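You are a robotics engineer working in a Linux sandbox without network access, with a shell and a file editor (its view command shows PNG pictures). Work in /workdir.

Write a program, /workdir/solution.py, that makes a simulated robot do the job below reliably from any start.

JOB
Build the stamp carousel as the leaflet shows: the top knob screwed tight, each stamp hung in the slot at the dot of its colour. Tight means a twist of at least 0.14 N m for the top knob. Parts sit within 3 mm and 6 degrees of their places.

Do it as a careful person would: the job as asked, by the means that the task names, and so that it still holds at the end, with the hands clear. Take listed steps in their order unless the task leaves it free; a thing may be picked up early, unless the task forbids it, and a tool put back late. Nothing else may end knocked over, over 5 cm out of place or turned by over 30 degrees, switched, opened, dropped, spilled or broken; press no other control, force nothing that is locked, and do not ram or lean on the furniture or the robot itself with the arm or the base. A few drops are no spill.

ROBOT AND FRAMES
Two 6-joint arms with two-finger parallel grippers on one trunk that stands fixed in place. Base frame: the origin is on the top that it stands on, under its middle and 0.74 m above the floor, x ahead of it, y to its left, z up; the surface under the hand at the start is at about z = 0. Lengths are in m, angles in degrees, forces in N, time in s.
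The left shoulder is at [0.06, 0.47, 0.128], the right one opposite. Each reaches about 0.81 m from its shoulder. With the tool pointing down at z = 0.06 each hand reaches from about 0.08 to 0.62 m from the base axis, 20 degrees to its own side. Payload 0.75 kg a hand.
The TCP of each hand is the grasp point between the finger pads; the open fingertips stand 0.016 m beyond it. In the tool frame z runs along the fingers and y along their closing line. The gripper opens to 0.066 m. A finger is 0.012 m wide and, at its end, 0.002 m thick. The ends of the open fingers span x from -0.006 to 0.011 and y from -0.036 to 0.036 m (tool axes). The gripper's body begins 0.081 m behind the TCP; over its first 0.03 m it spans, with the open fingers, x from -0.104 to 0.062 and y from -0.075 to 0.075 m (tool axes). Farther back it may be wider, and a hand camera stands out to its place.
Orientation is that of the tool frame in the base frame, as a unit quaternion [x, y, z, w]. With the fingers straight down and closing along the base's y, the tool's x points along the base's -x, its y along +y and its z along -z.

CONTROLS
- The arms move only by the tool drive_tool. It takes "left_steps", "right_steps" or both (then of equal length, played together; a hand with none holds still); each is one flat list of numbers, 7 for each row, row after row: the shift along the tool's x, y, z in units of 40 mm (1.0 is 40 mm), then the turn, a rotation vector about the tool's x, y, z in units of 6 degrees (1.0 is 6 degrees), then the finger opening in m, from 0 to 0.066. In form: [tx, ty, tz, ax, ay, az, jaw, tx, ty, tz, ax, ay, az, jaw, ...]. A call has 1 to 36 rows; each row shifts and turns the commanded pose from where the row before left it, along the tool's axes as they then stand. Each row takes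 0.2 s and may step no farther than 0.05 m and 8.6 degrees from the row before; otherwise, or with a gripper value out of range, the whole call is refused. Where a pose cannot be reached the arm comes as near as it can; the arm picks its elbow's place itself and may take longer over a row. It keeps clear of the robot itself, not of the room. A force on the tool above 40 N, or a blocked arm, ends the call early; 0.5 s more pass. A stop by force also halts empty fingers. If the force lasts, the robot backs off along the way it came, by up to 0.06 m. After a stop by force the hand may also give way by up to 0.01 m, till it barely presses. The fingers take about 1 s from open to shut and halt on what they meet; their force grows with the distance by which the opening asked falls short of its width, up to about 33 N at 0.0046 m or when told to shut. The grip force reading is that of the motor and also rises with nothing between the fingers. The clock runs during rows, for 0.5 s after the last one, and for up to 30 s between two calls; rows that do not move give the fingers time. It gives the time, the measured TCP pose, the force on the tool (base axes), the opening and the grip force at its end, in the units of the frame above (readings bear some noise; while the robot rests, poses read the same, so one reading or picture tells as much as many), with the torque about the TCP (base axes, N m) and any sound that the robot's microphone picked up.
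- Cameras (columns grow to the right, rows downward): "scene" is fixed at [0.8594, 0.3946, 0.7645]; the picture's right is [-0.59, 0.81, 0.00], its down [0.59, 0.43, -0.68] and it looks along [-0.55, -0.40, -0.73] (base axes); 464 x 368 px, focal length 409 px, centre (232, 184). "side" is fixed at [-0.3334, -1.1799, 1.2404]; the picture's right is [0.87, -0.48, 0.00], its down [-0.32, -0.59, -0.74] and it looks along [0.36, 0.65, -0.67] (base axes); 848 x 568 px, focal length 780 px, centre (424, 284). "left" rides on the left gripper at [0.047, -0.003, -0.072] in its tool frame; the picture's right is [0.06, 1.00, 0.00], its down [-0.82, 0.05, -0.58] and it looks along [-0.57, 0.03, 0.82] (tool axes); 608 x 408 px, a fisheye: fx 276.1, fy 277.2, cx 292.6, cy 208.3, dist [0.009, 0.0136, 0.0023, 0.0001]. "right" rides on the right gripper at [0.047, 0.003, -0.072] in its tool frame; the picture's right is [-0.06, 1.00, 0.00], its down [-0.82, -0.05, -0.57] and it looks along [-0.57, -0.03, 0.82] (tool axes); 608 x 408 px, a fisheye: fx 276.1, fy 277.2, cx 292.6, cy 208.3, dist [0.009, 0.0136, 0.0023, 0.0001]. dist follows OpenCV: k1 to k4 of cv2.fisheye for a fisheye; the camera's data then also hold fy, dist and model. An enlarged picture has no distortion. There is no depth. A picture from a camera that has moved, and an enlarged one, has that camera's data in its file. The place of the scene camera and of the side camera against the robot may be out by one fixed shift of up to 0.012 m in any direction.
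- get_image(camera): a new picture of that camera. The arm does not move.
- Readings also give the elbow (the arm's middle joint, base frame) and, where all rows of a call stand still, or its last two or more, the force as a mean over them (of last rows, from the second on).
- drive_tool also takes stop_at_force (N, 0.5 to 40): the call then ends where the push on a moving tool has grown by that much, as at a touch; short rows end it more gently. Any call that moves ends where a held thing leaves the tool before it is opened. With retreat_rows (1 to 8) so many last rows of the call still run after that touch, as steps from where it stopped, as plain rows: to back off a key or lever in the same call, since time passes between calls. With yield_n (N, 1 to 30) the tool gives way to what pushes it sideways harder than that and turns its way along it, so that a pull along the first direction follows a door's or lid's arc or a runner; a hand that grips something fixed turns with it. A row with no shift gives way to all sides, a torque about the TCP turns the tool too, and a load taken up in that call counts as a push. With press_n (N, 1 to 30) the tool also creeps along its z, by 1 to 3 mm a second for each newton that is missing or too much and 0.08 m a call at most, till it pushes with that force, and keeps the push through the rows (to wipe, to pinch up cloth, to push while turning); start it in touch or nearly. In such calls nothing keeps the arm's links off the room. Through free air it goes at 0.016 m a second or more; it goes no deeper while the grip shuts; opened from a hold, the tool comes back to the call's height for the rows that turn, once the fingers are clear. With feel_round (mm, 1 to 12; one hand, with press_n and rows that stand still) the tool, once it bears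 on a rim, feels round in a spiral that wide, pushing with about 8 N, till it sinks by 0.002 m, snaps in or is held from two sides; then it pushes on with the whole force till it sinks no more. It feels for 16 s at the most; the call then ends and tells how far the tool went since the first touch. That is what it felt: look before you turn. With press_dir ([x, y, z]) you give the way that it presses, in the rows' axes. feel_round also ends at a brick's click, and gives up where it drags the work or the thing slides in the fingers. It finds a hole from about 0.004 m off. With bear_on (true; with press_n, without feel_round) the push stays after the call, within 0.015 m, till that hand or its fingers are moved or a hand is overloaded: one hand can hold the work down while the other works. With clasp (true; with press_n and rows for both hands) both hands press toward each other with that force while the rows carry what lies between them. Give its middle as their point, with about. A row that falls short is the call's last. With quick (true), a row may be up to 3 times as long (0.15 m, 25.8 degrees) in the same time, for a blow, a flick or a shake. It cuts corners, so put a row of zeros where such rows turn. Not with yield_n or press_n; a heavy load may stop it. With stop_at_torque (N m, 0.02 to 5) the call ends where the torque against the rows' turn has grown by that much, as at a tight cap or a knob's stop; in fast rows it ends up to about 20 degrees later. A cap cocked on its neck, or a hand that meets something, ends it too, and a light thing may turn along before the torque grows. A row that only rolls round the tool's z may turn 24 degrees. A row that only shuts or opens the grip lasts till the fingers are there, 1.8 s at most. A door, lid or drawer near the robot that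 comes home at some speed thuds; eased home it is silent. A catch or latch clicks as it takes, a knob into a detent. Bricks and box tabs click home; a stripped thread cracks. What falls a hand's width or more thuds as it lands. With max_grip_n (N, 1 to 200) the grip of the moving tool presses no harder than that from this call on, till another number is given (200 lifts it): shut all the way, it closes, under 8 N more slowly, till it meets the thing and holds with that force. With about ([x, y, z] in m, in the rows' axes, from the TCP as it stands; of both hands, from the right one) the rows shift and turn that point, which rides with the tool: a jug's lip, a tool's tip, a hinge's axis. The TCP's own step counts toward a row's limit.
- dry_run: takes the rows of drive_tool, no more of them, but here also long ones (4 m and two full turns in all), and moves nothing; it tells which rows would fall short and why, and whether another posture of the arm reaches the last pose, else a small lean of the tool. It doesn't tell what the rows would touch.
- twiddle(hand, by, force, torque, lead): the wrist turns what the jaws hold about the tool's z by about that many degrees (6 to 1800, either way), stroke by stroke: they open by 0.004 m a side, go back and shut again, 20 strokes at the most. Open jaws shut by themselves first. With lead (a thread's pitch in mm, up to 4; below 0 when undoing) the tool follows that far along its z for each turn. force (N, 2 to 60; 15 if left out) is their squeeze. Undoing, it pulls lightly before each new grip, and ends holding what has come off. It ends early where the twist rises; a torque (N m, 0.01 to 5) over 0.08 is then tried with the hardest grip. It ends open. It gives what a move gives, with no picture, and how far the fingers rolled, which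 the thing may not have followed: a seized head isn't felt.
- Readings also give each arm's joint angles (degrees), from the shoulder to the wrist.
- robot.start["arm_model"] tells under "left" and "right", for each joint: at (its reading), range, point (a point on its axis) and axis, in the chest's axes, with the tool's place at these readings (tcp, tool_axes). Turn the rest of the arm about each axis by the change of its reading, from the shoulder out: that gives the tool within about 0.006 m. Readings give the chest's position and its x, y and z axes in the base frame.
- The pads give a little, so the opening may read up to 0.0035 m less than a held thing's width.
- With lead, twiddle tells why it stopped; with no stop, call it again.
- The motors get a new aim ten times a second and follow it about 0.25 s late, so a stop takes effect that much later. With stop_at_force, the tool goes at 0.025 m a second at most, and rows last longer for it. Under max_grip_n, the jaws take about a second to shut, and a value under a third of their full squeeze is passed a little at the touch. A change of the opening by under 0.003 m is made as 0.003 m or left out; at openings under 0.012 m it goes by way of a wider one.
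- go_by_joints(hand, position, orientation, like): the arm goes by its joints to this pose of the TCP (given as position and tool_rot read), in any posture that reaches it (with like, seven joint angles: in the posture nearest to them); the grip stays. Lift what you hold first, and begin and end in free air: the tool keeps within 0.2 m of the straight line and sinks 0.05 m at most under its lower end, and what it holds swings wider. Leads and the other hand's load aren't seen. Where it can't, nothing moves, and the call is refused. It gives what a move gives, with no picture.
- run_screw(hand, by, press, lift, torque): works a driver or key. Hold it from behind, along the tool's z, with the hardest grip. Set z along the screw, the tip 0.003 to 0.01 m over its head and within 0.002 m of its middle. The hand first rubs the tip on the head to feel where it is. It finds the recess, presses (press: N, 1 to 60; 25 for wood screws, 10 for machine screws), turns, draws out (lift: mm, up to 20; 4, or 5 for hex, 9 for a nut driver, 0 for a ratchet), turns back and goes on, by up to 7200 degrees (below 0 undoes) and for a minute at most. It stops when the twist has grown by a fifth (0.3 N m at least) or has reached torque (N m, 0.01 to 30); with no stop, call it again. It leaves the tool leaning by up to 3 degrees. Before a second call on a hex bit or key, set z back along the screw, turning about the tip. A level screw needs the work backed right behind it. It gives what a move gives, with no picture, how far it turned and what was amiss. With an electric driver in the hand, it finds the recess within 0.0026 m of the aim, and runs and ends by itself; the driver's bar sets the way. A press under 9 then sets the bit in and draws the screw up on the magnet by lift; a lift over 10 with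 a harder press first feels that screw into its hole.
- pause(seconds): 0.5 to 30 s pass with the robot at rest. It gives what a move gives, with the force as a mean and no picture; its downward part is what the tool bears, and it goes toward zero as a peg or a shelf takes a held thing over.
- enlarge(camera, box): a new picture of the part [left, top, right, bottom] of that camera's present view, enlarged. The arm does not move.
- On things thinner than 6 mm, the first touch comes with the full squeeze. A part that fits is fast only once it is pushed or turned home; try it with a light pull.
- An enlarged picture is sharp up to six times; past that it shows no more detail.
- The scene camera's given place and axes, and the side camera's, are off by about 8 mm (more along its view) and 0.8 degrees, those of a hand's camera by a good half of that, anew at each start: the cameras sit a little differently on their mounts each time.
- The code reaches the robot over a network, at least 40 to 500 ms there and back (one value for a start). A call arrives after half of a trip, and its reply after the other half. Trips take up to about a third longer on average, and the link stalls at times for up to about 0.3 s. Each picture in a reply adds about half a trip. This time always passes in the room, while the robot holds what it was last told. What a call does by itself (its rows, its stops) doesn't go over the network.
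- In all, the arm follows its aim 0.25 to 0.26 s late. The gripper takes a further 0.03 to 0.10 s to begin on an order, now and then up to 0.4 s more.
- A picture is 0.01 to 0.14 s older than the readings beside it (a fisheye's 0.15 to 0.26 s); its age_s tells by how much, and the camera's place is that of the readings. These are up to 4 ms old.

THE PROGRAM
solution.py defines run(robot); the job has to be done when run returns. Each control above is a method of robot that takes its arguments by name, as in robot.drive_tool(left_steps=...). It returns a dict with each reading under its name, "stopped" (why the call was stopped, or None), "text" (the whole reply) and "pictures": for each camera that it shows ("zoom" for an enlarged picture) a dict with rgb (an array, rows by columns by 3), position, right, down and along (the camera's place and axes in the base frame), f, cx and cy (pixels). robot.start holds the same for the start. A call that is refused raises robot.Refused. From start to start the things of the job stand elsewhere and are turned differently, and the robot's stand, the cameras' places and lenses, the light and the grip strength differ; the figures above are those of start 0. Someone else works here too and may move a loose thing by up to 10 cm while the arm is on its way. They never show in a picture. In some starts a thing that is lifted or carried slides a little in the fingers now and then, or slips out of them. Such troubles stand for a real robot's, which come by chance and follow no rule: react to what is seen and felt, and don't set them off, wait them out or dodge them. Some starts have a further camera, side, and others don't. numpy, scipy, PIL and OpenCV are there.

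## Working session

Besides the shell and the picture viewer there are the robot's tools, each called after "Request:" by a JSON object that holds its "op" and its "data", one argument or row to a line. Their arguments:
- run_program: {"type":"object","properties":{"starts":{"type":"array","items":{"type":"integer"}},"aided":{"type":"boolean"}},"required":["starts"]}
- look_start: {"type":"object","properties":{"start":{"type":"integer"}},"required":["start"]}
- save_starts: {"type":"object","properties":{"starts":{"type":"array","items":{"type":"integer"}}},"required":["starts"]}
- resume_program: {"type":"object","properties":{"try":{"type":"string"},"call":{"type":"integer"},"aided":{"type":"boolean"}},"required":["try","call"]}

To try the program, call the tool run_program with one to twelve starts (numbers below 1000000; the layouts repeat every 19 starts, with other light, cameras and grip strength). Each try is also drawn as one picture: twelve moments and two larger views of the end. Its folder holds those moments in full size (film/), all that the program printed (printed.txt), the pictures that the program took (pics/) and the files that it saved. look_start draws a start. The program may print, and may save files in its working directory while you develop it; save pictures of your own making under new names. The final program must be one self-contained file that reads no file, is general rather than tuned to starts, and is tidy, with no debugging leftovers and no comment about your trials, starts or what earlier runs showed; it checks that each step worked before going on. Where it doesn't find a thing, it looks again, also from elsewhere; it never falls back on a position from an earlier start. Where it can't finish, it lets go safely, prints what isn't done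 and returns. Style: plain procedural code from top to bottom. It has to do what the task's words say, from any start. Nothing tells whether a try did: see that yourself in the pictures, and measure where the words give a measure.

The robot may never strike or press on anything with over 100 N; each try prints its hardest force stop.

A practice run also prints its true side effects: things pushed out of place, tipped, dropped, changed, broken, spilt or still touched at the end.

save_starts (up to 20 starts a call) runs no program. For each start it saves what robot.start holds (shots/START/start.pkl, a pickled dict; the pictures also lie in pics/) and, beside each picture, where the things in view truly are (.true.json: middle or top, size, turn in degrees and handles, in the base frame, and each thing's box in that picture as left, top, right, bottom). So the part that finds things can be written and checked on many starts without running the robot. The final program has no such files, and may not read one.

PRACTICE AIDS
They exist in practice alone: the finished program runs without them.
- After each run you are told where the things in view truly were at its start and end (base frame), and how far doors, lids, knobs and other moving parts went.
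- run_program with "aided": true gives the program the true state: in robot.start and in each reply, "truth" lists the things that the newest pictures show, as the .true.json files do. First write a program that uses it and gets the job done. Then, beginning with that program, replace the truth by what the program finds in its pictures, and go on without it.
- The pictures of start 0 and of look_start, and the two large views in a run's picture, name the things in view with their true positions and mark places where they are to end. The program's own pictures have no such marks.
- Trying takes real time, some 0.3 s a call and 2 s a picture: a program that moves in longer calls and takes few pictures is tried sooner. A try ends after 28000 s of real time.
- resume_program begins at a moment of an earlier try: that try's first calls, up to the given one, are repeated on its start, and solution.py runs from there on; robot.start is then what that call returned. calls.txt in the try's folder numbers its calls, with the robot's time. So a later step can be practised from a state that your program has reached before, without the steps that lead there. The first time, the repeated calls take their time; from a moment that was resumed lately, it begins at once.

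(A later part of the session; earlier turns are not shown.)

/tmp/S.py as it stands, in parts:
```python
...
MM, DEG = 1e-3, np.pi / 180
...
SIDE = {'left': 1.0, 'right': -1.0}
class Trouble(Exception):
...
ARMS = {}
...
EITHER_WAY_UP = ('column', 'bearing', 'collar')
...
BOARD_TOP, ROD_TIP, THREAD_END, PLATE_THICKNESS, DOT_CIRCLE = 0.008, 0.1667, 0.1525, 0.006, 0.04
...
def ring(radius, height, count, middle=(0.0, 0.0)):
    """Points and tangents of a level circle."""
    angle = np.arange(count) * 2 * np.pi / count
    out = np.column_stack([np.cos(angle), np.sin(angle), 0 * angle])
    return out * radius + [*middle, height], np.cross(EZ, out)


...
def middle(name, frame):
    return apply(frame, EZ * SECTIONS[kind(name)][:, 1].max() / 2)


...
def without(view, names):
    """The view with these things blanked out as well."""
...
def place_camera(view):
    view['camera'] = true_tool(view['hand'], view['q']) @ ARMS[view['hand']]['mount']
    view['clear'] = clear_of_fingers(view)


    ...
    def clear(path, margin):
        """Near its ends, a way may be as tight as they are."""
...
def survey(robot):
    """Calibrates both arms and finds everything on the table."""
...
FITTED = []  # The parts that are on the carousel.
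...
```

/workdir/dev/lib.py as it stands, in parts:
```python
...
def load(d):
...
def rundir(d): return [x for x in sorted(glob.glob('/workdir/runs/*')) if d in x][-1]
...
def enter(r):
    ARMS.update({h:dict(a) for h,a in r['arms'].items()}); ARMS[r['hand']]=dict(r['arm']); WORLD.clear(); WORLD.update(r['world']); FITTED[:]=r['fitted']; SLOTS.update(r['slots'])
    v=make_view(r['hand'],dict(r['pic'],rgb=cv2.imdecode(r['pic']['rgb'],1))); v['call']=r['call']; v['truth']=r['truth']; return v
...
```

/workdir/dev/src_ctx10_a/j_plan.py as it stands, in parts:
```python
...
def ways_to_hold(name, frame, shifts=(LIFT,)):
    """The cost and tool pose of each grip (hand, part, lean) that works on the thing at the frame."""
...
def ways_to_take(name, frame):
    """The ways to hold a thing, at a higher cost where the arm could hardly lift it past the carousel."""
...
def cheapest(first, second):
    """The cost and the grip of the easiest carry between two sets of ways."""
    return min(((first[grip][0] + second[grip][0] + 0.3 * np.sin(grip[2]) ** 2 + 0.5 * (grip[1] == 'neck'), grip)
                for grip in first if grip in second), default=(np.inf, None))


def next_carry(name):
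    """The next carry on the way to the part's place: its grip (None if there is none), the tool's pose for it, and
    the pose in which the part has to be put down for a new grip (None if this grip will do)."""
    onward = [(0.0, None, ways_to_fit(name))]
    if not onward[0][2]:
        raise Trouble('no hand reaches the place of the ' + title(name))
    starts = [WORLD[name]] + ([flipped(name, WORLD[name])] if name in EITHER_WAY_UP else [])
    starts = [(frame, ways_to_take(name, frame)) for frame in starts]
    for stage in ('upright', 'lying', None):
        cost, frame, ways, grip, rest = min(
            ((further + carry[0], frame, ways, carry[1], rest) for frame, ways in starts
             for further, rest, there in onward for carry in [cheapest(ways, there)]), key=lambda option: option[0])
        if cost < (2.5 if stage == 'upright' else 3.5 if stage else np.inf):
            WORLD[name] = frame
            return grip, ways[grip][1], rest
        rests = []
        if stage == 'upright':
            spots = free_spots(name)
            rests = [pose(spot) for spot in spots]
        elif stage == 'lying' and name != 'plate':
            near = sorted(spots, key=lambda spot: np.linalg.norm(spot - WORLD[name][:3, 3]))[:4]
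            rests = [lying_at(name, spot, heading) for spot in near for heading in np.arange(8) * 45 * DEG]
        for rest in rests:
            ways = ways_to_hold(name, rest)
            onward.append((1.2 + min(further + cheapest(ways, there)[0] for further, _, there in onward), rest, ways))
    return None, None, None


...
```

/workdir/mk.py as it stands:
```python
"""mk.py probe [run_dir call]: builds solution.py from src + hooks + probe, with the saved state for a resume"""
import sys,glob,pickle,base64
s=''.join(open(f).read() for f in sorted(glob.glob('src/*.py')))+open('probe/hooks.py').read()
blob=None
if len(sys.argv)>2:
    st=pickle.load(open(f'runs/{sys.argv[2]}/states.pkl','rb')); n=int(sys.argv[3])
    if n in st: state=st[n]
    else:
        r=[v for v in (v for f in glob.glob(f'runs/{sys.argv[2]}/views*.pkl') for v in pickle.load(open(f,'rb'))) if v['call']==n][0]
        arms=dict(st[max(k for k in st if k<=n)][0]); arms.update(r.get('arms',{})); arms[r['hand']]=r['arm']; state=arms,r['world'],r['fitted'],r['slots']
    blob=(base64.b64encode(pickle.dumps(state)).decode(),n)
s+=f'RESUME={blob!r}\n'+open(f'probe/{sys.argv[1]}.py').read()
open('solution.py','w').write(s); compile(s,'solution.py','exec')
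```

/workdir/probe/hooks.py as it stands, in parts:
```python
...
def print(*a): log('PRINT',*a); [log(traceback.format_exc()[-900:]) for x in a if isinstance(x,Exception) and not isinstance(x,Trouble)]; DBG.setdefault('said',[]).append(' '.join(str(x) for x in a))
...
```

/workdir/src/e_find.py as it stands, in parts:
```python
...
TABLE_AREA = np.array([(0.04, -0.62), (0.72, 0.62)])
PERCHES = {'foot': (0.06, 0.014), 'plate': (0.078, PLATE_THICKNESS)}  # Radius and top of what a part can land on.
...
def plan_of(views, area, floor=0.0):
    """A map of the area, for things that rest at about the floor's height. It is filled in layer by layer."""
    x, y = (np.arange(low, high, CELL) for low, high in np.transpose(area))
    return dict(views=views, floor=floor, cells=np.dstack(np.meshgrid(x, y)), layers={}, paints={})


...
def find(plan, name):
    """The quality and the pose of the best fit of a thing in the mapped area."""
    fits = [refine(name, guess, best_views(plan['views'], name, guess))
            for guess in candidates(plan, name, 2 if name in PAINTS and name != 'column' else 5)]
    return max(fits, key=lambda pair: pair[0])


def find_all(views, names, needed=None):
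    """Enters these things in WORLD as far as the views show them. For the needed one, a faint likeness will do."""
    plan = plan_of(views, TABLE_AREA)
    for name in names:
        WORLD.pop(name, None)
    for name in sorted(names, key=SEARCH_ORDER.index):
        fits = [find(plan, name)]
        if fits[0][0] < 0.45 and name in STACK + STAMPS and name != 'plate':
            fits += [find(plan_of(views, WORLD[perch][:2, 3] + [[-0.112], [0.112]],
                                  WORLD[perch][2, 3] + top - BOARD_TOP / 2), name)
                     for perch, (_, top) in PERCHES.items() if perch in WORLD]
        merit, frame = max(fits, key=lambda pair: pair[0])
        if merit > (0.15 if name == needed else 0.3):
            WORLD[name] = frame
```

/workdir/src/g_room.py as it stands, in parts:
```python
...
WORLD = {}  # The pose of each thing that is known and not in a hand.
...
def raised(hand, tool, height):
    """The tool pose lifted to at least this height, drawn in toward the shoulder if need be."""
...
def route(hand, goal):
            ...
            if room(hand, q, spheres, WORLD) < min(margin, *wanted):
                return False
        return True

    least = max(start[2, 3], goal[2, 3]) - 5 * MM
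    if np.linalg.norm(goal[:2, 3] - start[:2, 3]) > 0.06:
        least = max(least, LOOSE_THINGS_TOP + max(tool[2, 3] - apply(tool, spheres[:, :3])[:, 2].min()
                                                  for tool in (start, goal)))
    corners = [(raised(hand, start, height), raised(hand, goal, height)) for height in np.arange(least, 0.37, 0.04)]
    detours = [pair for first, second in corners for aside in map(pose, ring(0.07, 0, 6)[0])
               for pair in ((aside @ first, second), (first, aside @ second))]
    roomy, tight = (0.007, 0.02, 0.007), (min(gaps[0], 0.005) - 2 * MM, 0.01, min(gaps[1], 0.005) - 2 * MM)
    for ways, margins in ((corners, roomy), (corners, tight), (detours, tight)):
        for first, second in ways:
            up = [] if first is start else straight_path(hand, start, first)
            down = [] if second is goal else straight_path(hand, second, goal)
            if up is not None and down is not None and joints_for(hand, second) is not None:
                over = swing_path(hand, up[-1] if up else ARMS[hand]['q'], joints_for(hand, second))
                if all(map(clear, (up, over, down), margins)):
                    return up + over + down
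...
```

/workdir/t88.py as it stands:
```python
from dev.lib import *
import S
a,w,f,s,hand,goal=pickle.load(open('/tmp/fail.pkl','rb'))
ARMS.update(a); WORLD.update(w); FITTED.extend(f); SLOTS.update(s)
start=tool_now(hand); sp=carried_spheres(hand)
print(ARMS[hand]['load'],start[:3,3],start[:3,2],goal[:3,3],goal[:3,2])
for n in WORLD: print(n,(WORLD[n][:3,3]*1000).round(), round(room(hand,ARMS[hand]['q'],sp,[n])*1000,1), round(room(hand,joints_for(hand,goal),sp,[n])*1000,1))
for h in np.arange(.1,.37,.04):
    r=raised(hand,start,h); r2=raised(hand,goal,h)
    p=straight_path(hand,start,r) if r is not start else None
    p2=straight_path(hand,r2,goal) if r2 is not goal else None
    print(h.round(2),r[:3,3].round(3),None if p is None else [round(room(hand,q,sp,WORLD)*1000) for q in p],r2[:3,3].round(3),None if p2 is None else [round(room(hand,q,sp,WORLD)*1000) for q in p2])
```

View /tmp/a.png

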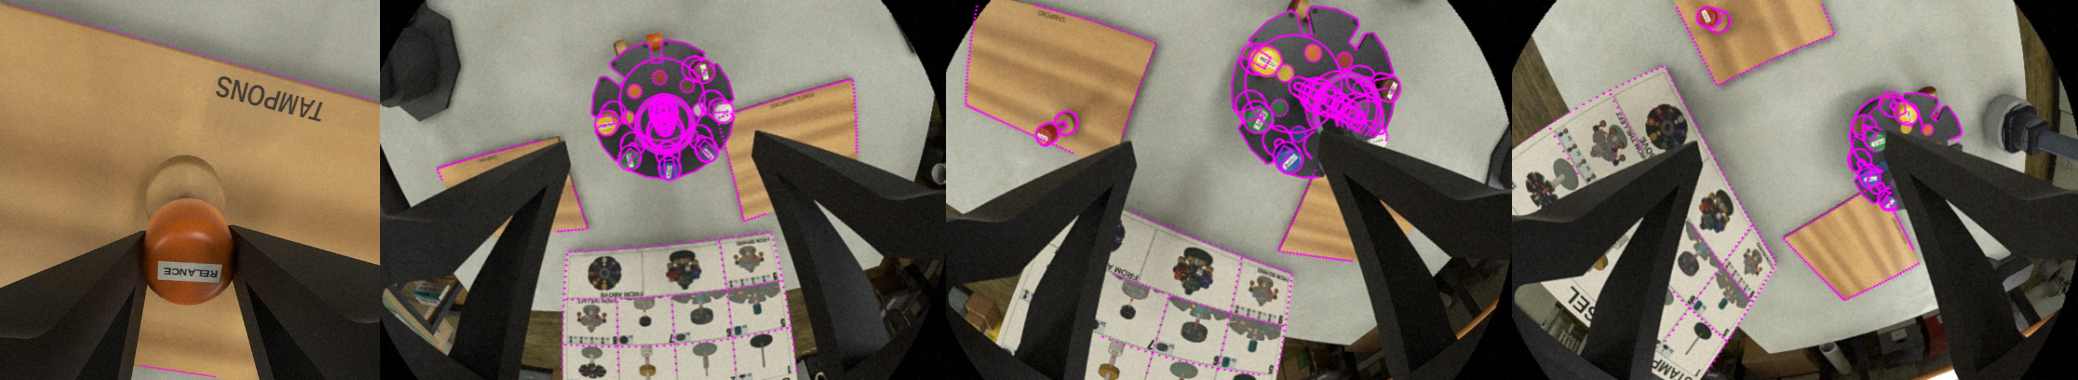

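```bash
cd /workdir && cat > e.py <<'EOF'
from dev.ed import *
sub('g_room.py','''    corners = [(raised(hand, start, height), raised(hand, goal, height)) for height in np.arange(least, 0.37, 0.04)]
    detours = [pair for first, second in corners for aside in map(pose, ring(0.07, 0, 6)[0])
               for pair in ((aside @ first, second), (first, aside @ second))]
''','''    corners, low_corners = ([(raised(hand, start, height), raised(hand, goal, height)) for height in heights]
                            for heights in (np.arange(least, 0.37, 0.04), np.arange(least - 0.04, 0.05, -0.04)))
    detours = low_corners + [pair for first, second in corners + low_corners for aside in map(pose, ring(0.07, 0, 6)[0])
                             for pair in ((aside @ first, second), (first, aside @ second))]
''')
sub('e_find.py','''    plan = plan_of(views, TABLE_AREA)
    for name in names:''','''    past_carousel = [without(view, FITTED) for view in views]
    plan = plan_of(past_carousel, TABLE_AREA)
    for name in names:''')
sub('e_find.py','''            fits += [find(plan_of(views, WORLD[perch][:2, 3] + [[-0.112], [0.112]],
                                  WORLD[perch][2, 3] + top - BOARD_TOP / 2), name)
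                     for perch, (_, top) in PERCHES.items() if perch in WORLD]
''','''            for perch in PERCHES.keys() & WORLD.keys():
                area, top = WORLD[perch][:2, 3] + [[-0.112], [0.112]], WORLD[perch][2, 3] + PERCHES[perch][1]
                fits.append(find(plan_of(views if perch in FITTED else past_carousel, area, top - BOARD_TOP / 2), name))
''')
EOF
python e.py; python t91.py 042_start204 626 orange 30 | sed -n 4,11p; python t91.py 042_start204 574 orange | head -10; python t91.py 042_start204 588 orange 30 | head -10; (python t85.py 042_start190 25 > /tmp/k0.txt &) ; sleep 3; python t85.py 041_start229 25; sleep 5; echo; cat /tmp/k0.txt
```

```text
0.67 0.73 5 [129. -44.  14.] [-0.27  0.96 -0.07]
0.09 0.13 4 [ 432. -476.   22.] [ 0.14  0.99 -0.07]
0.12 0.17 2 [ 287. -486.   40.] [ 0.  0. -1.]
0.04 0.04 3 [ 417. -476.   40.] [ 0.  0. -1.]
('right', 'neck', 1.8675022996339325) (array([ 0.4 ,  0.35, -0.85]), array([-0.41,  0.89,  0.18]), array([[ 0.71, -0.71, -0.07],
       [ 0.19, -0.21,  0.02]]))
route True
[  97.66    5.72  121.26  -44.66   41.64 -164.7 ] 0.02465484659952858 [ 13.02 -25.42  98.8   -3.81 106.89  -6.  ]
6 views
0.08 0.15 5 [155. -51.  32.] [-0. -0.  1.]
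0.11 0.22 5 [200.   7.  33.] [-0. -0.  1.]
0.09 0.11 5 [ 431. -250.   22.] [ 0.1  -0.99 -0.07]
0.13 0.17 5 [ 298. -228.   22.] [ 1.    0.05 -0.07]
0.11 0.2 4 [158. -54.  32.] [ 0.  0. -1.]
0.06 0.08 4 [ 304. -468.   40.] [-0. -0. -1.]
None None
12 views
0.09 0.12 5 [ 337. -232.   40.] [0. 0. 1.]
0.05 0.05 5 [405. 296.  40.] [ 0. -0.  1.]
0.1 0.11 5 [405. 279.  22.] [ 0.33 -0.94 -0.07]
0.09 0.11 5 [ 431. -250.   22.] [ 0.1  -0.99 -0.07]
0.06 0.08 4 [ 304. -468.   40.] [-0. -0. -1.]
0.06 0.08 4 [ 431. -466.   40.] [ 0.  0. -1.]
None None
white [296. -28.  32.] [0. 0. 1.] R77 ['r45/40', 'ok'] 18
purple [168. -91.  14.] [-0.96  0.27 -0.07] R91 ['STUCK'] 13
blue [111. -25.  14.] [-0.67  0.74 -0.07] R108 ['STUCK'] 9
purple [286. -68.  14.] [ 0.59  0.8  -0.07] R85 ['r-90/70', 'ok'] 17
brown [153. -65.  14.] [-0.38  0.92 -0.07] R83 ['STUCK'] 12
white [282. -90.  14.] [ 0.43  0.9  -0.07] R97 ['ok'] 8
brown [210. -88.  14.] [ 0.95 -0.31 -0.07] R73 ['r-30/40', 'ok'] 20
orange [243. -93.  14.] [-0.91 -0.41 -0.07] R83 ['r-150/70', 'ok'] 20
blue [281. -65.  14.] [ 0.23  0.97 -0.07] R80 ['r45/70', 'STUCK'] 30
purple [110. -44.  14.] [ 0.99 -0.15 -0.07] R113 ['ok'] 8
brown [293. -57.  14.] [-0.23 -0.97 -0.07] R84 ['r30/40', 'l-75/40', 'ok'] 34
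white [316. -84.  14.] [-0.97 -0.23 -0.07] R118 ['ok'] 8
brown [327. -43.  14.] [-0.09 -0.99 -0.07] R111 ['ok'] 8
yellow [143. -90.  14.] [ 0.89 -0.45 -0.07] R108 ['ok'] 11
brown [312. -56.  14.] [-0.73  0.68 -0.07] R102 ['ok'] 8
collar [234. -98.  10.] [0. 0. 1.] R80 ['STUCK'] 14
collar [172. -72.  10.] [ 0.59 -0.81  0.  ] R74 ['r-60/40', 'r-15/40', 'STUCK'] 36
knob [268. -79.  15.] [-0.98  0.19  0.  ] R76 ['STUCK'] 15
white [152. -66.  14.] [-0.58  0.81 -0.07] R84 ['STUCK'] 12
blue [291. -84.  32.] [0. 0. 1.] R100 ['ok'] 1
orange [132. -53.  14.] [-0.47  0.88 -0.07] R95 ['STUCK'] 13
blue [291. -79.  14.] [ 0.89  0.45 -0.07] R96 ['r-105/70', 'ok'] 20
white [ 152. -106.   14.] [ 0.41 -0.91 -0.07] R112 ['ok'] 8
white [145. -66.  14.] [ 0.92 -0.38 -0.07] R90 ['STUCK'] 11
purple [320. -24.  14.] [-0.87 -0.49 -0.07] R101 ['r-90/70', 'ok'] 16

white [324. -59.  32.] [0. 0. 1.] R77 ['r30/70', 'ok'] 14
purple [ 196. -123.   14.] [-0.96  0.27 -0.07] R91 ['ok'] 10
blue [140. -58.  14.] [-0.67  0.74 -0.07] R108 ['STUCK'] 12
purple [ 314. -100.   14.] [ 0.59  0.8  -0.07] R85 ['r-120/70', 'STUCK'] 31
brown [180. -97.  14.] [-0.38  0.92 -0.07] R83 ['r-90/70', 'ok'] 22
white [ 242. -166.   32.] [0. 0. 1.] R119 ['ok'] 1
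collar [ 259. -130.   10.] [0.87 0.48 0.  ] R84 ['r-15/40', 'STUCK'] 30
green [ 287. -157.   14.] [-0.85 -0.53 -0.07] R116 ['ok'] 10
yellow [147. -68.  14.] [-0.53 -0.84 -0.07] R102 ['ok'] 11
white [ 171. -129.   14.] [-0.9  -0.42 -0.07] R112 ['ok'] 3
orange [148. -98.  14.] [ 0.71 -0.7  -0.07] R111 ['ok'] 11
green [ 156. -111.   14.] [ 0.84  0.54 -0.07] R110 ['ok'] 11
knob [351. -97.  11.] [0. 0. 1.] R114 ['ok'] 4
yellow [320. -90.  14.] [-0.23 -0.97 -0.07] R84 ['r30/70', 'ok'] 27
yellow [ 223. -145.   14.] [ 0.   -1.   -0.07] R99 ['ok'] 12
yellow [355. -76.  14.] [-0.09 -0.99 -0.07] R111 ['ok'] 4
knob [ 308. -102.   11.] [0. 0. 1.] R81 ['ok'] 4
knob [138. -71.  15.] [-0.87  0.49  0.  ] R111 ['r-90/70', 'ok'] 18
green [ 208. -147.   14.] [-0.99  0.12 -0.07] R106 ['ok'] 3
brown [340. -89.  14.] [-0.73  0.68 -0.07] R102 ['ok'] 10
orange [ 150. -117.   14.] [-0.22  0.97 -0.07] R120 ['ok'] 10
purple [166. -66.  14.] [ 0.17 -0.98 -0.07] R83 ['r120/70', 'STUCK'] 24
green [ 212. -132.   14.] [-1.   -0.05 -0.07] R91 ['ok'] 3
dish [ 278. -156.   10.] [0. 0. 1.] R112 ['ok'] 1
purple [355. -57.  14.] [ 0.57 -0.82 -0.07] R109 ['ok'] 3
```

```bash
cd /workdir; (python kin.py h0 1,2 > /tmp/k0.txt 2>&1 &) ; sleep 3; timeout 570 python kin.py h1 1,2 > /tmp/k1.txt 2>&1; cat /tmp/k0.txt /tmp/k1.txt | cut -c1-300
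```

```text
0 1 t=741 calls=317 cpu=32 [23.55 -4.04] purple:r-70>U50,-37 blue:r125>L48,-53 blue:r55>U20,-21 !The carousel is built.
0 2 t=718 calls=312 cpu=33 [23.59 -3.88] purple:r-70>U48,-50 blue:r125>L48,-53 blue:r55>U14,-18 !The carousel is built.
2 1 t=645 calls=282 cpu=18 [22.93 -4.01] !The carousel is built.
2 2 t=634 calls=275 cpu=18 [23.02 -4.02] !The carousel is built.
4 1 t=614 calls=271 cpu=18 [22.4  -3.84] !The carousel is built.
4 2 t=624 calls=273 cpu=18 [22.31 -3.89] !The carousel is built.
6 1 t=752 calls=335 cpu=43 [23.51 -3.99] collar:l-55>U44,26 knob:r-138>L44,-51 knob:r42>U44,-50 purple:r-107N>L44,-53 purple:r55>U44,-50 !The carousel is built.
6 2 t=769 calls=340 cpu=40 [23.57 -3.93] collar:l-55>U44,26 knob:r-138>L44,-51 knob:r42>U44,-50 purple:r-107N>L44,-34 purple:r55>U14,-18 !The carousel is built.
8 1 t=651 calls=286 cpu=19 [23.56 -3.89] yellow:r-70>U45,-37 !The carousel is built.
8 2 t=686 calls=299 cpu=19 [23.39 -3.88] yellow:r-70>U45,-37 !The carousel is built.
10 1 t=670 calls=293 cpu=28 [19.93 -0.01] knob:r-138>L42,-45 knob:r42>U30,-42 !The carousel is built.
10 2 t=659 calls=292 cpu=29 [19.84  0.02] knob:r-138>L42,-48 knob:r42>U30,-42 !The carousel is built.
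12 1 t=576 calls=260 cpu=17 [26.74 -4.31] !The carousel is built.
12 2 t=579 calls=266 cpu=16 [26.69 -4.23] !The carousel is built.
14 1 t=611 calls=269 cpu=16 [23.47 -4.4 ] !The carousel is built.
14 2 t=659 calls=284 cpu=17 [23.46 -4.46] !The carousel is built.
16 1 t=644 calls=285 cpu=22 [22.09 -2.55] yellow:r-70>U47,-34 !The carousel is built.
16 2 t=655 calls=290 cpu=22 [21.94 -2.6 ] yellow:r-70>U47,-34 !The carousel is built.
1 1 t=681 calls=308 cpu=33 [22.27 -1.97] collar:l-55>U50,29 yellow:r-107N>L41,-34 yellow:r55>U29,-34 !The carousel is built.
1 2 t=715 calls=317 cpu=34 [22.79 -2.03] collar:l-55>U50,29 yellow:r-107N>L41,-34 yellow:r55>U29,-34 !The carousel is built.
3 1 t=689 calls=300 cpu=30 [23.59 -4.04] purple:r-125>L50,-34 purple:r55>U42,-48 !The carousel is built.
3 2 t=692 calls=301 cpu=31 [23.54 -3.94] purple:r-125>L50,-34 purple:r55>U42,-48 !The carousel is built.
5 1 t=596 calls=269 cpu=17 [23.01 -4.09] !The carousel is built.
5 2 t=621 calls=276 cpu=18 [22.89 -3.54] !The carousel is built.
7 1 t=720 calls=307 cpu=30 [26.13 -4.37] blue:r107N>L40,-44 blue:r-55>U38,14 !goal [374. 143.  89.] q[ 75.  55.  44. -54.  57.  76.] {} start [-13.  36.  83.  20.  97.  27.] !there is no free way for the right hand !The carousel is built.
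7 2 t=701 calls=302 cpu=28 [26.12 -4.16] blue:r107N>L40,-44 blue:r-55>U38,14 !goal [373. 142.  89.] q[ 74.  54.  47. -51.  55.  80.] {} start [-14.  36.  81.  21.  97.  31.] !there is no free way for the right hand !The carousel is built.
9 1 t=631 calls=278 cpu=16 [23.5 -3.9] !The carousel is built.
9 2 t=624 calls=271 cpu=16 [23.52 -3.9 ] !The carousel is built.
11 1 t=697 calls=305 cpu=27 [23.06 -3.99] yellow:r-107>L36,-34 yellow:r-55>U51,-37 !The carousel is built.
11 2 t=683 calls=301 cpu=28 [23.15 -4.02] yellow:r-125>L51,-34 yellow:r55>U42,-47 !The carousel is built.
13 1 t=628 calls=280 cpu=24 [26.53 -3.95] collar:l-55>U48,28 purple:r-55>U42,-50 !The carousel is built.
13 2 t=662 calls=291 cpu=24 [26.41 -4.08] collar:l-55>U48,28 purple:r-55>U42,-50 !The carousel is built.
15 1 t=615 calls=273 cpu=18 [22.52 -3.95] !The carousel is built.
15 2 t=615 calls=274 cpu=18 [22.44 -3.93] !The carousel is built.
17 1 t=662 calls=289 cpu=21 [23.36 -4.04] yellow:r-55>U42,-50 !The carousel is built.
17 2 t=647 calls=289 cpu=22 [23.46 -4.03] yellow:r-55>U42,-50 !The carousel is built.
```

```bash
cd /workdir && python kin.py 7 1 | cut -c1-200; python t88.py | tail -8; cat > e.py <<'EOF'
from dev.ed import *
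sub('j_plan.py',"            ways = ways_to_hold(name, rest)","            ways = ways_to_take(name, rest)")
EOF
python e.py; python kin.py 7 1,2,3 | cut -c1-300
```

```text
7 1 t=720 calls=307 cpu=34 [26.13 -4.37] blue:r107N>L40,-44 blue:r-55>U38,14 !goal [374. 143.  89.] q[ 75.  55.  44. -54.  57.  76.] {} start [-13.  36.  83.  20.  97.  27.] !there is no free way for 
purple [ 260. -105.   52.] 24.6 25.0
0.1 [ 0.45 -0.49  0.1 ] [33, 53, 68, 68] [0.37 0.14 0.1 ] [31, 25]
0.14 [ 0.45 -0.49  0.14] [31, 49, 68, 68, 69, 70] [0.37 0.14 0.14] [56, 48, 33, 25]
0.18 [ 0.45 -0.49  0.18] [30, 45, 67, 68, 70, 73, 75, 76] [0.37 0.14 0.18] [73, 67, 57, 47, 31, 25]
0.22 [ 0.42 -0.49  0.22] [29, 41, 61, 69, 73, 80, 81, 82, 84, 85] [0.36 0.12 0.22] [92, 83, 74, 69, 61, 44, 30, 25]
0.26 [ 0.3  -0.48  0.26] [27, 34, 45, 60, 68, 65, 73, 88, 100, 112, 123, 133, 132, 131, 131] [0.36 0.12 0.26] [99, 99, 100, 88, 76, 70, 57, 41, 29, 25]
0.3 [ 0.45 -0.49  0.04] None [0.35 0.09 0.3 ] [94, 95, 96, 98, 91, 76, 66, 63, 52, 39, 29, 25]
0.34 [ 0.45 -0.49  0.04] None [0.33 0.05 0.34] [87, 87, 87, 88, 90, 92, 86, 72, 60, 59, 57, 46, 36, 28, 25]
7 1 t=720 calls=307 cpu=38 [26.13 -4.37] blue:r107N>L40,-44 blue:r-55>U38,14 !goal [374. 143.  89.] q[ 75.  55.  44. -54.  57.  76.] {} start [-13.  36.  83.  20.  97.  27.] !there is no free way for the right hand !The carousel is built.
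7 2 t=701 calls=302 cpu=38 [26.12 -4.16] blue:r107N>L40,-44 blue:r-55>U38,14 !goal [373. 142.  89.] q[ 74.  54.  47. -51.  55.  80.] {} start [-14.  36.  81.  21.  97.  31.] !there is no free way for the right hand !The carousel is built.
7 3 t=668 calls=291 cpu=37 [26.17 -4.25] blue:r107N>L40,-44 blue:r-55>U38,14 !goal [376. 143.  89.] q[ 74.  57.  40. -52.  54.  71.] {} start [-13.  38.  78.  19.  97.  27.] !there is no free way for the right hand !The carousel is built.
```

```bash
cd /workdir && cat > e.py <<'EOF'
from dev.ed import *
sub('j_plan.py','''            ways = ways_to_take(name, rest)
            onward.append((1.2 + min(further + cheapest(ways, there)[0] for further, _, there in onward), rest, ways))
''','''            ways = ways_to_hold(name, rest)
            from_there = min(further + cheapest(ways, there)[0] for further, _, there in onward)
            onward.append((1.1 + np.linalg.norm((rest - WORLD[name])[:2, 3]) + from_there, rest, ways))
''')
EOF
python e.py; (python kin.py h0 1,2 > /tmp/k0.txt 2>&1 &) ; sleep 3; timeout 570 python kin.py h1 1,2 > /tmp/k1.txt 2>&1; cat /tmp/k0.txt /tmp/k1.txt | grep -E ">|way|Not" | cut -c1-300
```

```text
0 1 t=738 calls=317 cpu=33 [23.55 -4.04] purple:r-70>U50,-37 blue:r125>L48,-53 blue:r55>U48,-50 !The carousel is built.
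0 2 t=717 calls=312 cpu=32 [23.59 -3.88] purple:r-70>U50,-37 blue:r125>L48,-53 blue:r55>U48,-50 !The carousel is built.
6 1 t=790 calls=350 cpu=39 [23.35 -3.85] collar:l-55>U44,26 knob:r-138>L44,-48 knob:r42>U44,-50 purple:r-107N>L44,-34 purple:r55>U44,-37 !The carousel is built.
6 2 t=765 calls=337 cpu=40 [23.48 -3.91] collar:l-55>U44,26 knob:r-138>L44,-48 knob:r42>U44,-50 purple:r-107N>L44,-34 purple:r55>U44,-37 !The carousel is built.
8 1 t=651 calls=286 cpu=20 [23.56 -3.89] yellow:r-70>U45,-37 !The carousel is built.
8 2 t=686 calls=299 cpu=20 [23.39 -3.88] yellow:r-70>U45,-37 !The carousel is built.
10 1 t=671 calls=293 cpu=28 [19.93  0.01] knob:r-138>L42,-45 knob:r42>U42,-47 !The carousel is built.
10 2 t=695 calls=303 cpu=27 [19.99  0.01] knob:r-138>L42,-45 knob:r42>U42,-47 !The carousel is built.
16 1 t=644 calls=285 cpu=19 [22.09 -2.55] yellow:r-70>U47,-34 !The carousel is built.
16 2 t=655 calls=290 cpu=20 [21.94 -2.6 ] yellow:r-70>U47,-34 !The carousel is built.
1 1 t=681 calls=308 cpu=34 [22.27 -1.97] collar:l-55>U50,29 yellow:r-107N>L41,-34 yellow:r55>U41,-37 !The carousel is built.
1 2 t=717 calls=317 cpu=33 [22.79 -2.03] collar:l-55>U50,29 yellow:r-107N>L41,-34 yellow:r55>U41,-37 !The carousel is built.
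3 1 t=689 calls=300 cpu=29 [23.59 -4.04] purple:r-125>L50,-34 purple:r55>U50,-37 !The carousel is built.
3 2 t=691 calls=301 cpu=28 [23.54 -3.94] purple:r-125>L50,-34 purple:r55>U50,-37 !The carousel is built.
7 1 t=681 calls=298 cpu=27 [26.13 -4.37] blue:r107N>L40,-44 blue:r-55>U42,-47 !The carousel is built.
7 2 t=662 calls=293 cpu=27 [26.12 -4.16] blue:r107N>L40,-44 blue:r-55>U42,-47 !The carousel is built.
11 1 t=708 calls=307 cpu=27 [23.06 -3.99] yellow:r-125>L51,-34 yellow:r55>U51,-37 !The carousel is built.
11 2 t=683 calls=301 cpu=26 [23.15 -4.02] yellow:r-125>L51,-34 yellow:r55>U51,-37 !The carousel is built.
13 1 t=628 calls=280 cpu=22 [26.53 -3.95] collar:l-55>U48,28 purple:r-55>U42,-50 !The carousel is built.
13 2 t=660 calls=291 cpu=22 [26.41 -4.08] collar:l-55>U48,28 purple:r-55>U41,-37 !The carousel is built.
17 1 t=661 calls=289 cpu=19 [23.36 -4.04] yellow:r-55>U41,-37 !The carousel is built.
17 2 t=644 calls=289 cpu=19 [23.46 -4.03] yellow:r-55>U41,-37 !The carousel is built.
```

```bash
cd /workdir && cat dev/rep.py t81.py; head -30 t86.py t87.py; ls runs | tr '\n' ' ' | cut -c1-2500; ls runs/039_start229 runs/042_start190
```

```text
"""offline replay of an unaided run's fisheye pictures"""
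from dev.lib import *
import json,os
def pic(f):
    d=json.load(open(f[:-4]+'.json')); d['rgb']=cv2.imread(f)[...,::-1]; return d
def fish(run,a,b):
    return [(int(f.split('/')[-1].split('_')[0]),f.split('_')[-1][:-4],f) for f in sorted(glob.glob(rundir(run)+'/pics/*.png')) if f.split('_')[-1][:-4] in SIDE and a<=int(f.split('/')[-1].split('_')[0])<=b]
def view(h,f,width=OPEN):
    p=pic(f); ARMS[h]['q']=ideal_joints(h,given_camera(p)@inverse(ARMS[h]['given_mount'])); ARMS[h]['width']=width; return make_view(h,p)
def surveyed(run):
    n=run.split('start')[1]; c=f'/tmp/sv_{run}.pkl'
    if os.path.exists(c):
        a,w,s=pickle.load(open(c,'rb')); ARMS.update(a); WORLD.clear(); WORLD.update(w); SLOTS.update(s); return
    class R: start=pickle.load(open(f'/workdir/shots/{n}/start.pkl','rb'))
    for h in SIDE: set_up_arm(R,h)
    fs=fish(run,1,99)
    S.look_round=lambda r,h,v=0:[view(h,f) for _,hh,f in [x for x in fs if x[1]==h][:7]]
    S.survey(None); pickle.dump((ARMS,WORLD,SLOTS),open(c,'wb'))
from dev.rep import *
run='039_start228'; surveyed(run); print({n:(middle(n,f)/MM).round() for n,f in WORLD.items() if n in STACK})
WORLD['foot']=pose((.243,-.045,0)); del WORLD['column']
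o=S.refine
def rf(n,g,v):
    r=o(n,g,v)
    if n=='column': print('  refine',middle(n,g)/MM,g[:3,2],'->',round(r[0],2),middle(n,r[1])/MM,r[1][:3,2],len(v))
    return r
S.refine=rf
for a,b in ((83,96),(100,115),(119,133),(137,150),(154,168)):
    vs=[view(h,f) for _,h,f in fish(run,a,b)]
    print(a,len(vs),review(vs,'column'),middle('column',WORLD['column'])/MM,WORLD['column'][:3,2])
    try: print(next_carry('column')[0])
    except Trouble as e: print(e)
==> t86.py <==
from dev.lib import *
st=pickle.load(open('runs/038_start215/states.pkl','rb')); a,w,f,s=st[max(st)]; ARMS.update(a); WORLD.clear(); WORLD.update(w); FITTED[:]=f; SLOTS.update(s)
name='green'; centre=middle(name,WORLD[name]); sp=hand_spheres(.004)
for pitch in (-38,-48,-55):
  for yaw in (100,120):
    print(pitch,yaw)
    for dx in (54,41,28,15,2):
      t=pointing_down(centre+EX*dx*MM,yaw*DEG,pitch*DEG)@inverse(FINGERTIPS); q=joints_for('right',t); base=room('right',q,sp,[]); print('  ',dx,round(base/MM),{n:round(float(g/MM)) for n in all_but(name) for g in [room('right',q,sp,[n])] if g<base})

==> t87.py <==
from dev.lib import *
st=pickle.load(open('runs/038_start215/states.pkl','rb')); ks=sorted(st); a,w,f,s=st[ks[1]]; ARMS.update(a); WORLD.clear(); WORLD.update(w); FITTED[:]=f; SLOTS.update(s)
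print({n:(middle(n,f)/MM if kind(n) in SECTIONS else f[:3,3]/MM).round().tolist() for n,f in WORLD.items()})
WORLD['bearing']=pose((.3486,.1047,.008))
print({(g[0],round(g[2]/DEG)):round(c[0],1) for g,c in ways_to_hold('bearing',WORLD['bearing']).items()},{(g[0],round(g[2]/DEG)):round(c[0],1) for g,c in ways_to_fit('bearing').items()})
sp=hand_spheres(.048)
for spin in range(0,360,30):
    t=WORLD['bearing']@turn(EZ*spin*DEG)@inverse(hold('bearing',0)); q=joints_for('left',t)
    if q is not None: base=room('left',q,sp,[]); print(spin,{n:round(float(g/MM),1) for n in all_but('bearing') for g in [room('left',q,sp,[n])] if g<base})
002_start2 003_start2 004_start2 005_start3 006_start15 006_start3 006_start5 007_start10 007_start3 008_start19 008_start21 008_start25 009_start19 009_start21 009_start22 009_start25 009_start26 009_start29 009_start30 009_start31 009_start33 009_start35 010_start22 011_start22 011_start34 012_start22 012_start34 013_start34 014_start22 014_start34 014_start40 014_start43 015_start34 016_start34 017_start34 018_start34 019_start34 020_start34 021_start34 022_start34 023_start34 024_start34 025_start34 026_start23 026_start24 026_start28 026_start34 027_start23 027_start24 027_start34 028_start20 028_start27 028_start32 029_start27 030_start27 031_start27 032_start36 032_start37 032_start38 032_start44 032_start50 032_start53 033_start57 033_start58 033_start59 033_start63 033_start66 033_start67 033_start68 033_start70 035_start76 035_start78 035_start79 035_start80 035_start81 035_start82 035_start83 035_start84 035_start87 035_start89 035_start90 035_start92 036_start76 036_start78 036_start79 036_start80 036_start82 036_start83 036_start84 036_start87 036_start89 036_start92 037_start191 037_start194 037_start195 037_start199 037_start200 037_start202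 037_start204 037_start205 037_start207 037_start208 038_start209 038_start211 038_start213 038_start215 038_start216 038_start220 038_start222 038_start223 038_start225 038_start227 039_start228 039_start229 039_start230 039_start231 039_start232 039_start233 039_start234 039_start235 039_start236 039_start237 041_start228 041_start229 041_start230 041_start234 042_start190 042_start194 042_start199 042_start200 042_start202 042_start204 042_start205 042_start207 043_start0 
runs/039_start229:
calls.txt
film
film.png
pics
printed.txt
solution.py

runs/042_start190:
calls.txt
film
film.png
log.txt
pics
printed.txt
solution.py
states.pkl
views0.pkl
views1.pkl
views2.pkl
```

```bash
cd /workdir && cat > t92.py <<'EOF'
import os; os.environ['OMP_NUM_THREADS']='1'; os.environ['OPENBLAS_NUM_THREADS']='1'
from dev.lib import *
import dev.lib as L
cv2.setNumThreads(1)
for run in sys.argv[1:]:
    d=rundir(run); st=pickle.load(open(d+'/states.pkl','rb')); k=min(st); old=st[k][1]
    rs=[r for r in pickle.load(open(d+'/views0.pkl','rb')) if r['call']<=k]
    vs=[enter(r) for r in rs]
    for h in SIDE: ARMS[h]['mount']=ARMS[h]['given_mount']
    for v in vs: place_camera(v)
    S.look_round=lambda r,h,v=0:[x for x in vs if x['hand']==h]
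    t=time.time(); WORLD.clear(); FITTED.clear(); S.survey(None)
    print(run,'%.0fs'%(time.time()-t),{n:(None if n not in WORLD else ((WORLD[n]-old[n])[:3,3]/MM).round(1).tolist()) for n in old if n not in WORLD or np.linalg.norm((WORLD[n]-old[n])[:3,3])>.001 and (n not in EITHER_WAY_UP or np.linalg.norm(middle(n,WORLD[n])-middle(n,old[n]))>.001)},flush=True)
EOF
(timeout 570 python t92.py 038_start{209,211,213,215,216,220,222,223,225,227} > /tmp/k0.txt 2>&1 &) ; sleep 3; timeout 570 python t92.py 037_start{191,194,195,199,200,202,204,205,207,208} > /tmp/k1.txt 2>&1; cat /tmp/k0.txt /tmp/k1.txt
```

```text
038_start209 73s {}
038_start211 74s {}
038_start213 68s {}
038_start215 71s {}
038_start216 70s {'leaflet': [1.2, -1.7, -0.4], 'foot': [1.8, -0.2, -0.1], 'green': [1.0, -0.1, 0.1], 'brown': [1.0, -0.5, 0.1]}
038_start220 69s {}
038_start222 67s {}
038_start223 68s {'leaflet': [-0.7, 0.7, 0.3], 'dish': [0.3, 1.1, 0.2], 'knob': [0.6, 1.0, -0.0], 'purple': [-0.0, 1.0, -0.0], 'red': [-0.0, 1.1, -0.1], 'yellow': [0.4, 1.0, -0.1], 'brown': [-0.2, 1.0, -0.1]}
18 2 t=636 calls=276 cpu=19 [22.68 -3.84] !The carousel is built.
037_start191 76s {}
037_start194 70s {}
037_start195 69s {}
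037_start199 69s {'leaflet': [0.1, -1.9, -0.4], 'bearing': [-1.3, -0.7, -3.5]}
037_start200 67s {}
037_start202 69s {}
037_start204 71s {}
037_start205 69s {}
```

```bash
cd /workdir && pkill -f t92.py; pkill -f kin.py; awk 'length>120{print FILENAME": "FNR}' src/*.py; python mk.py p8
```

```text
(no output)
```

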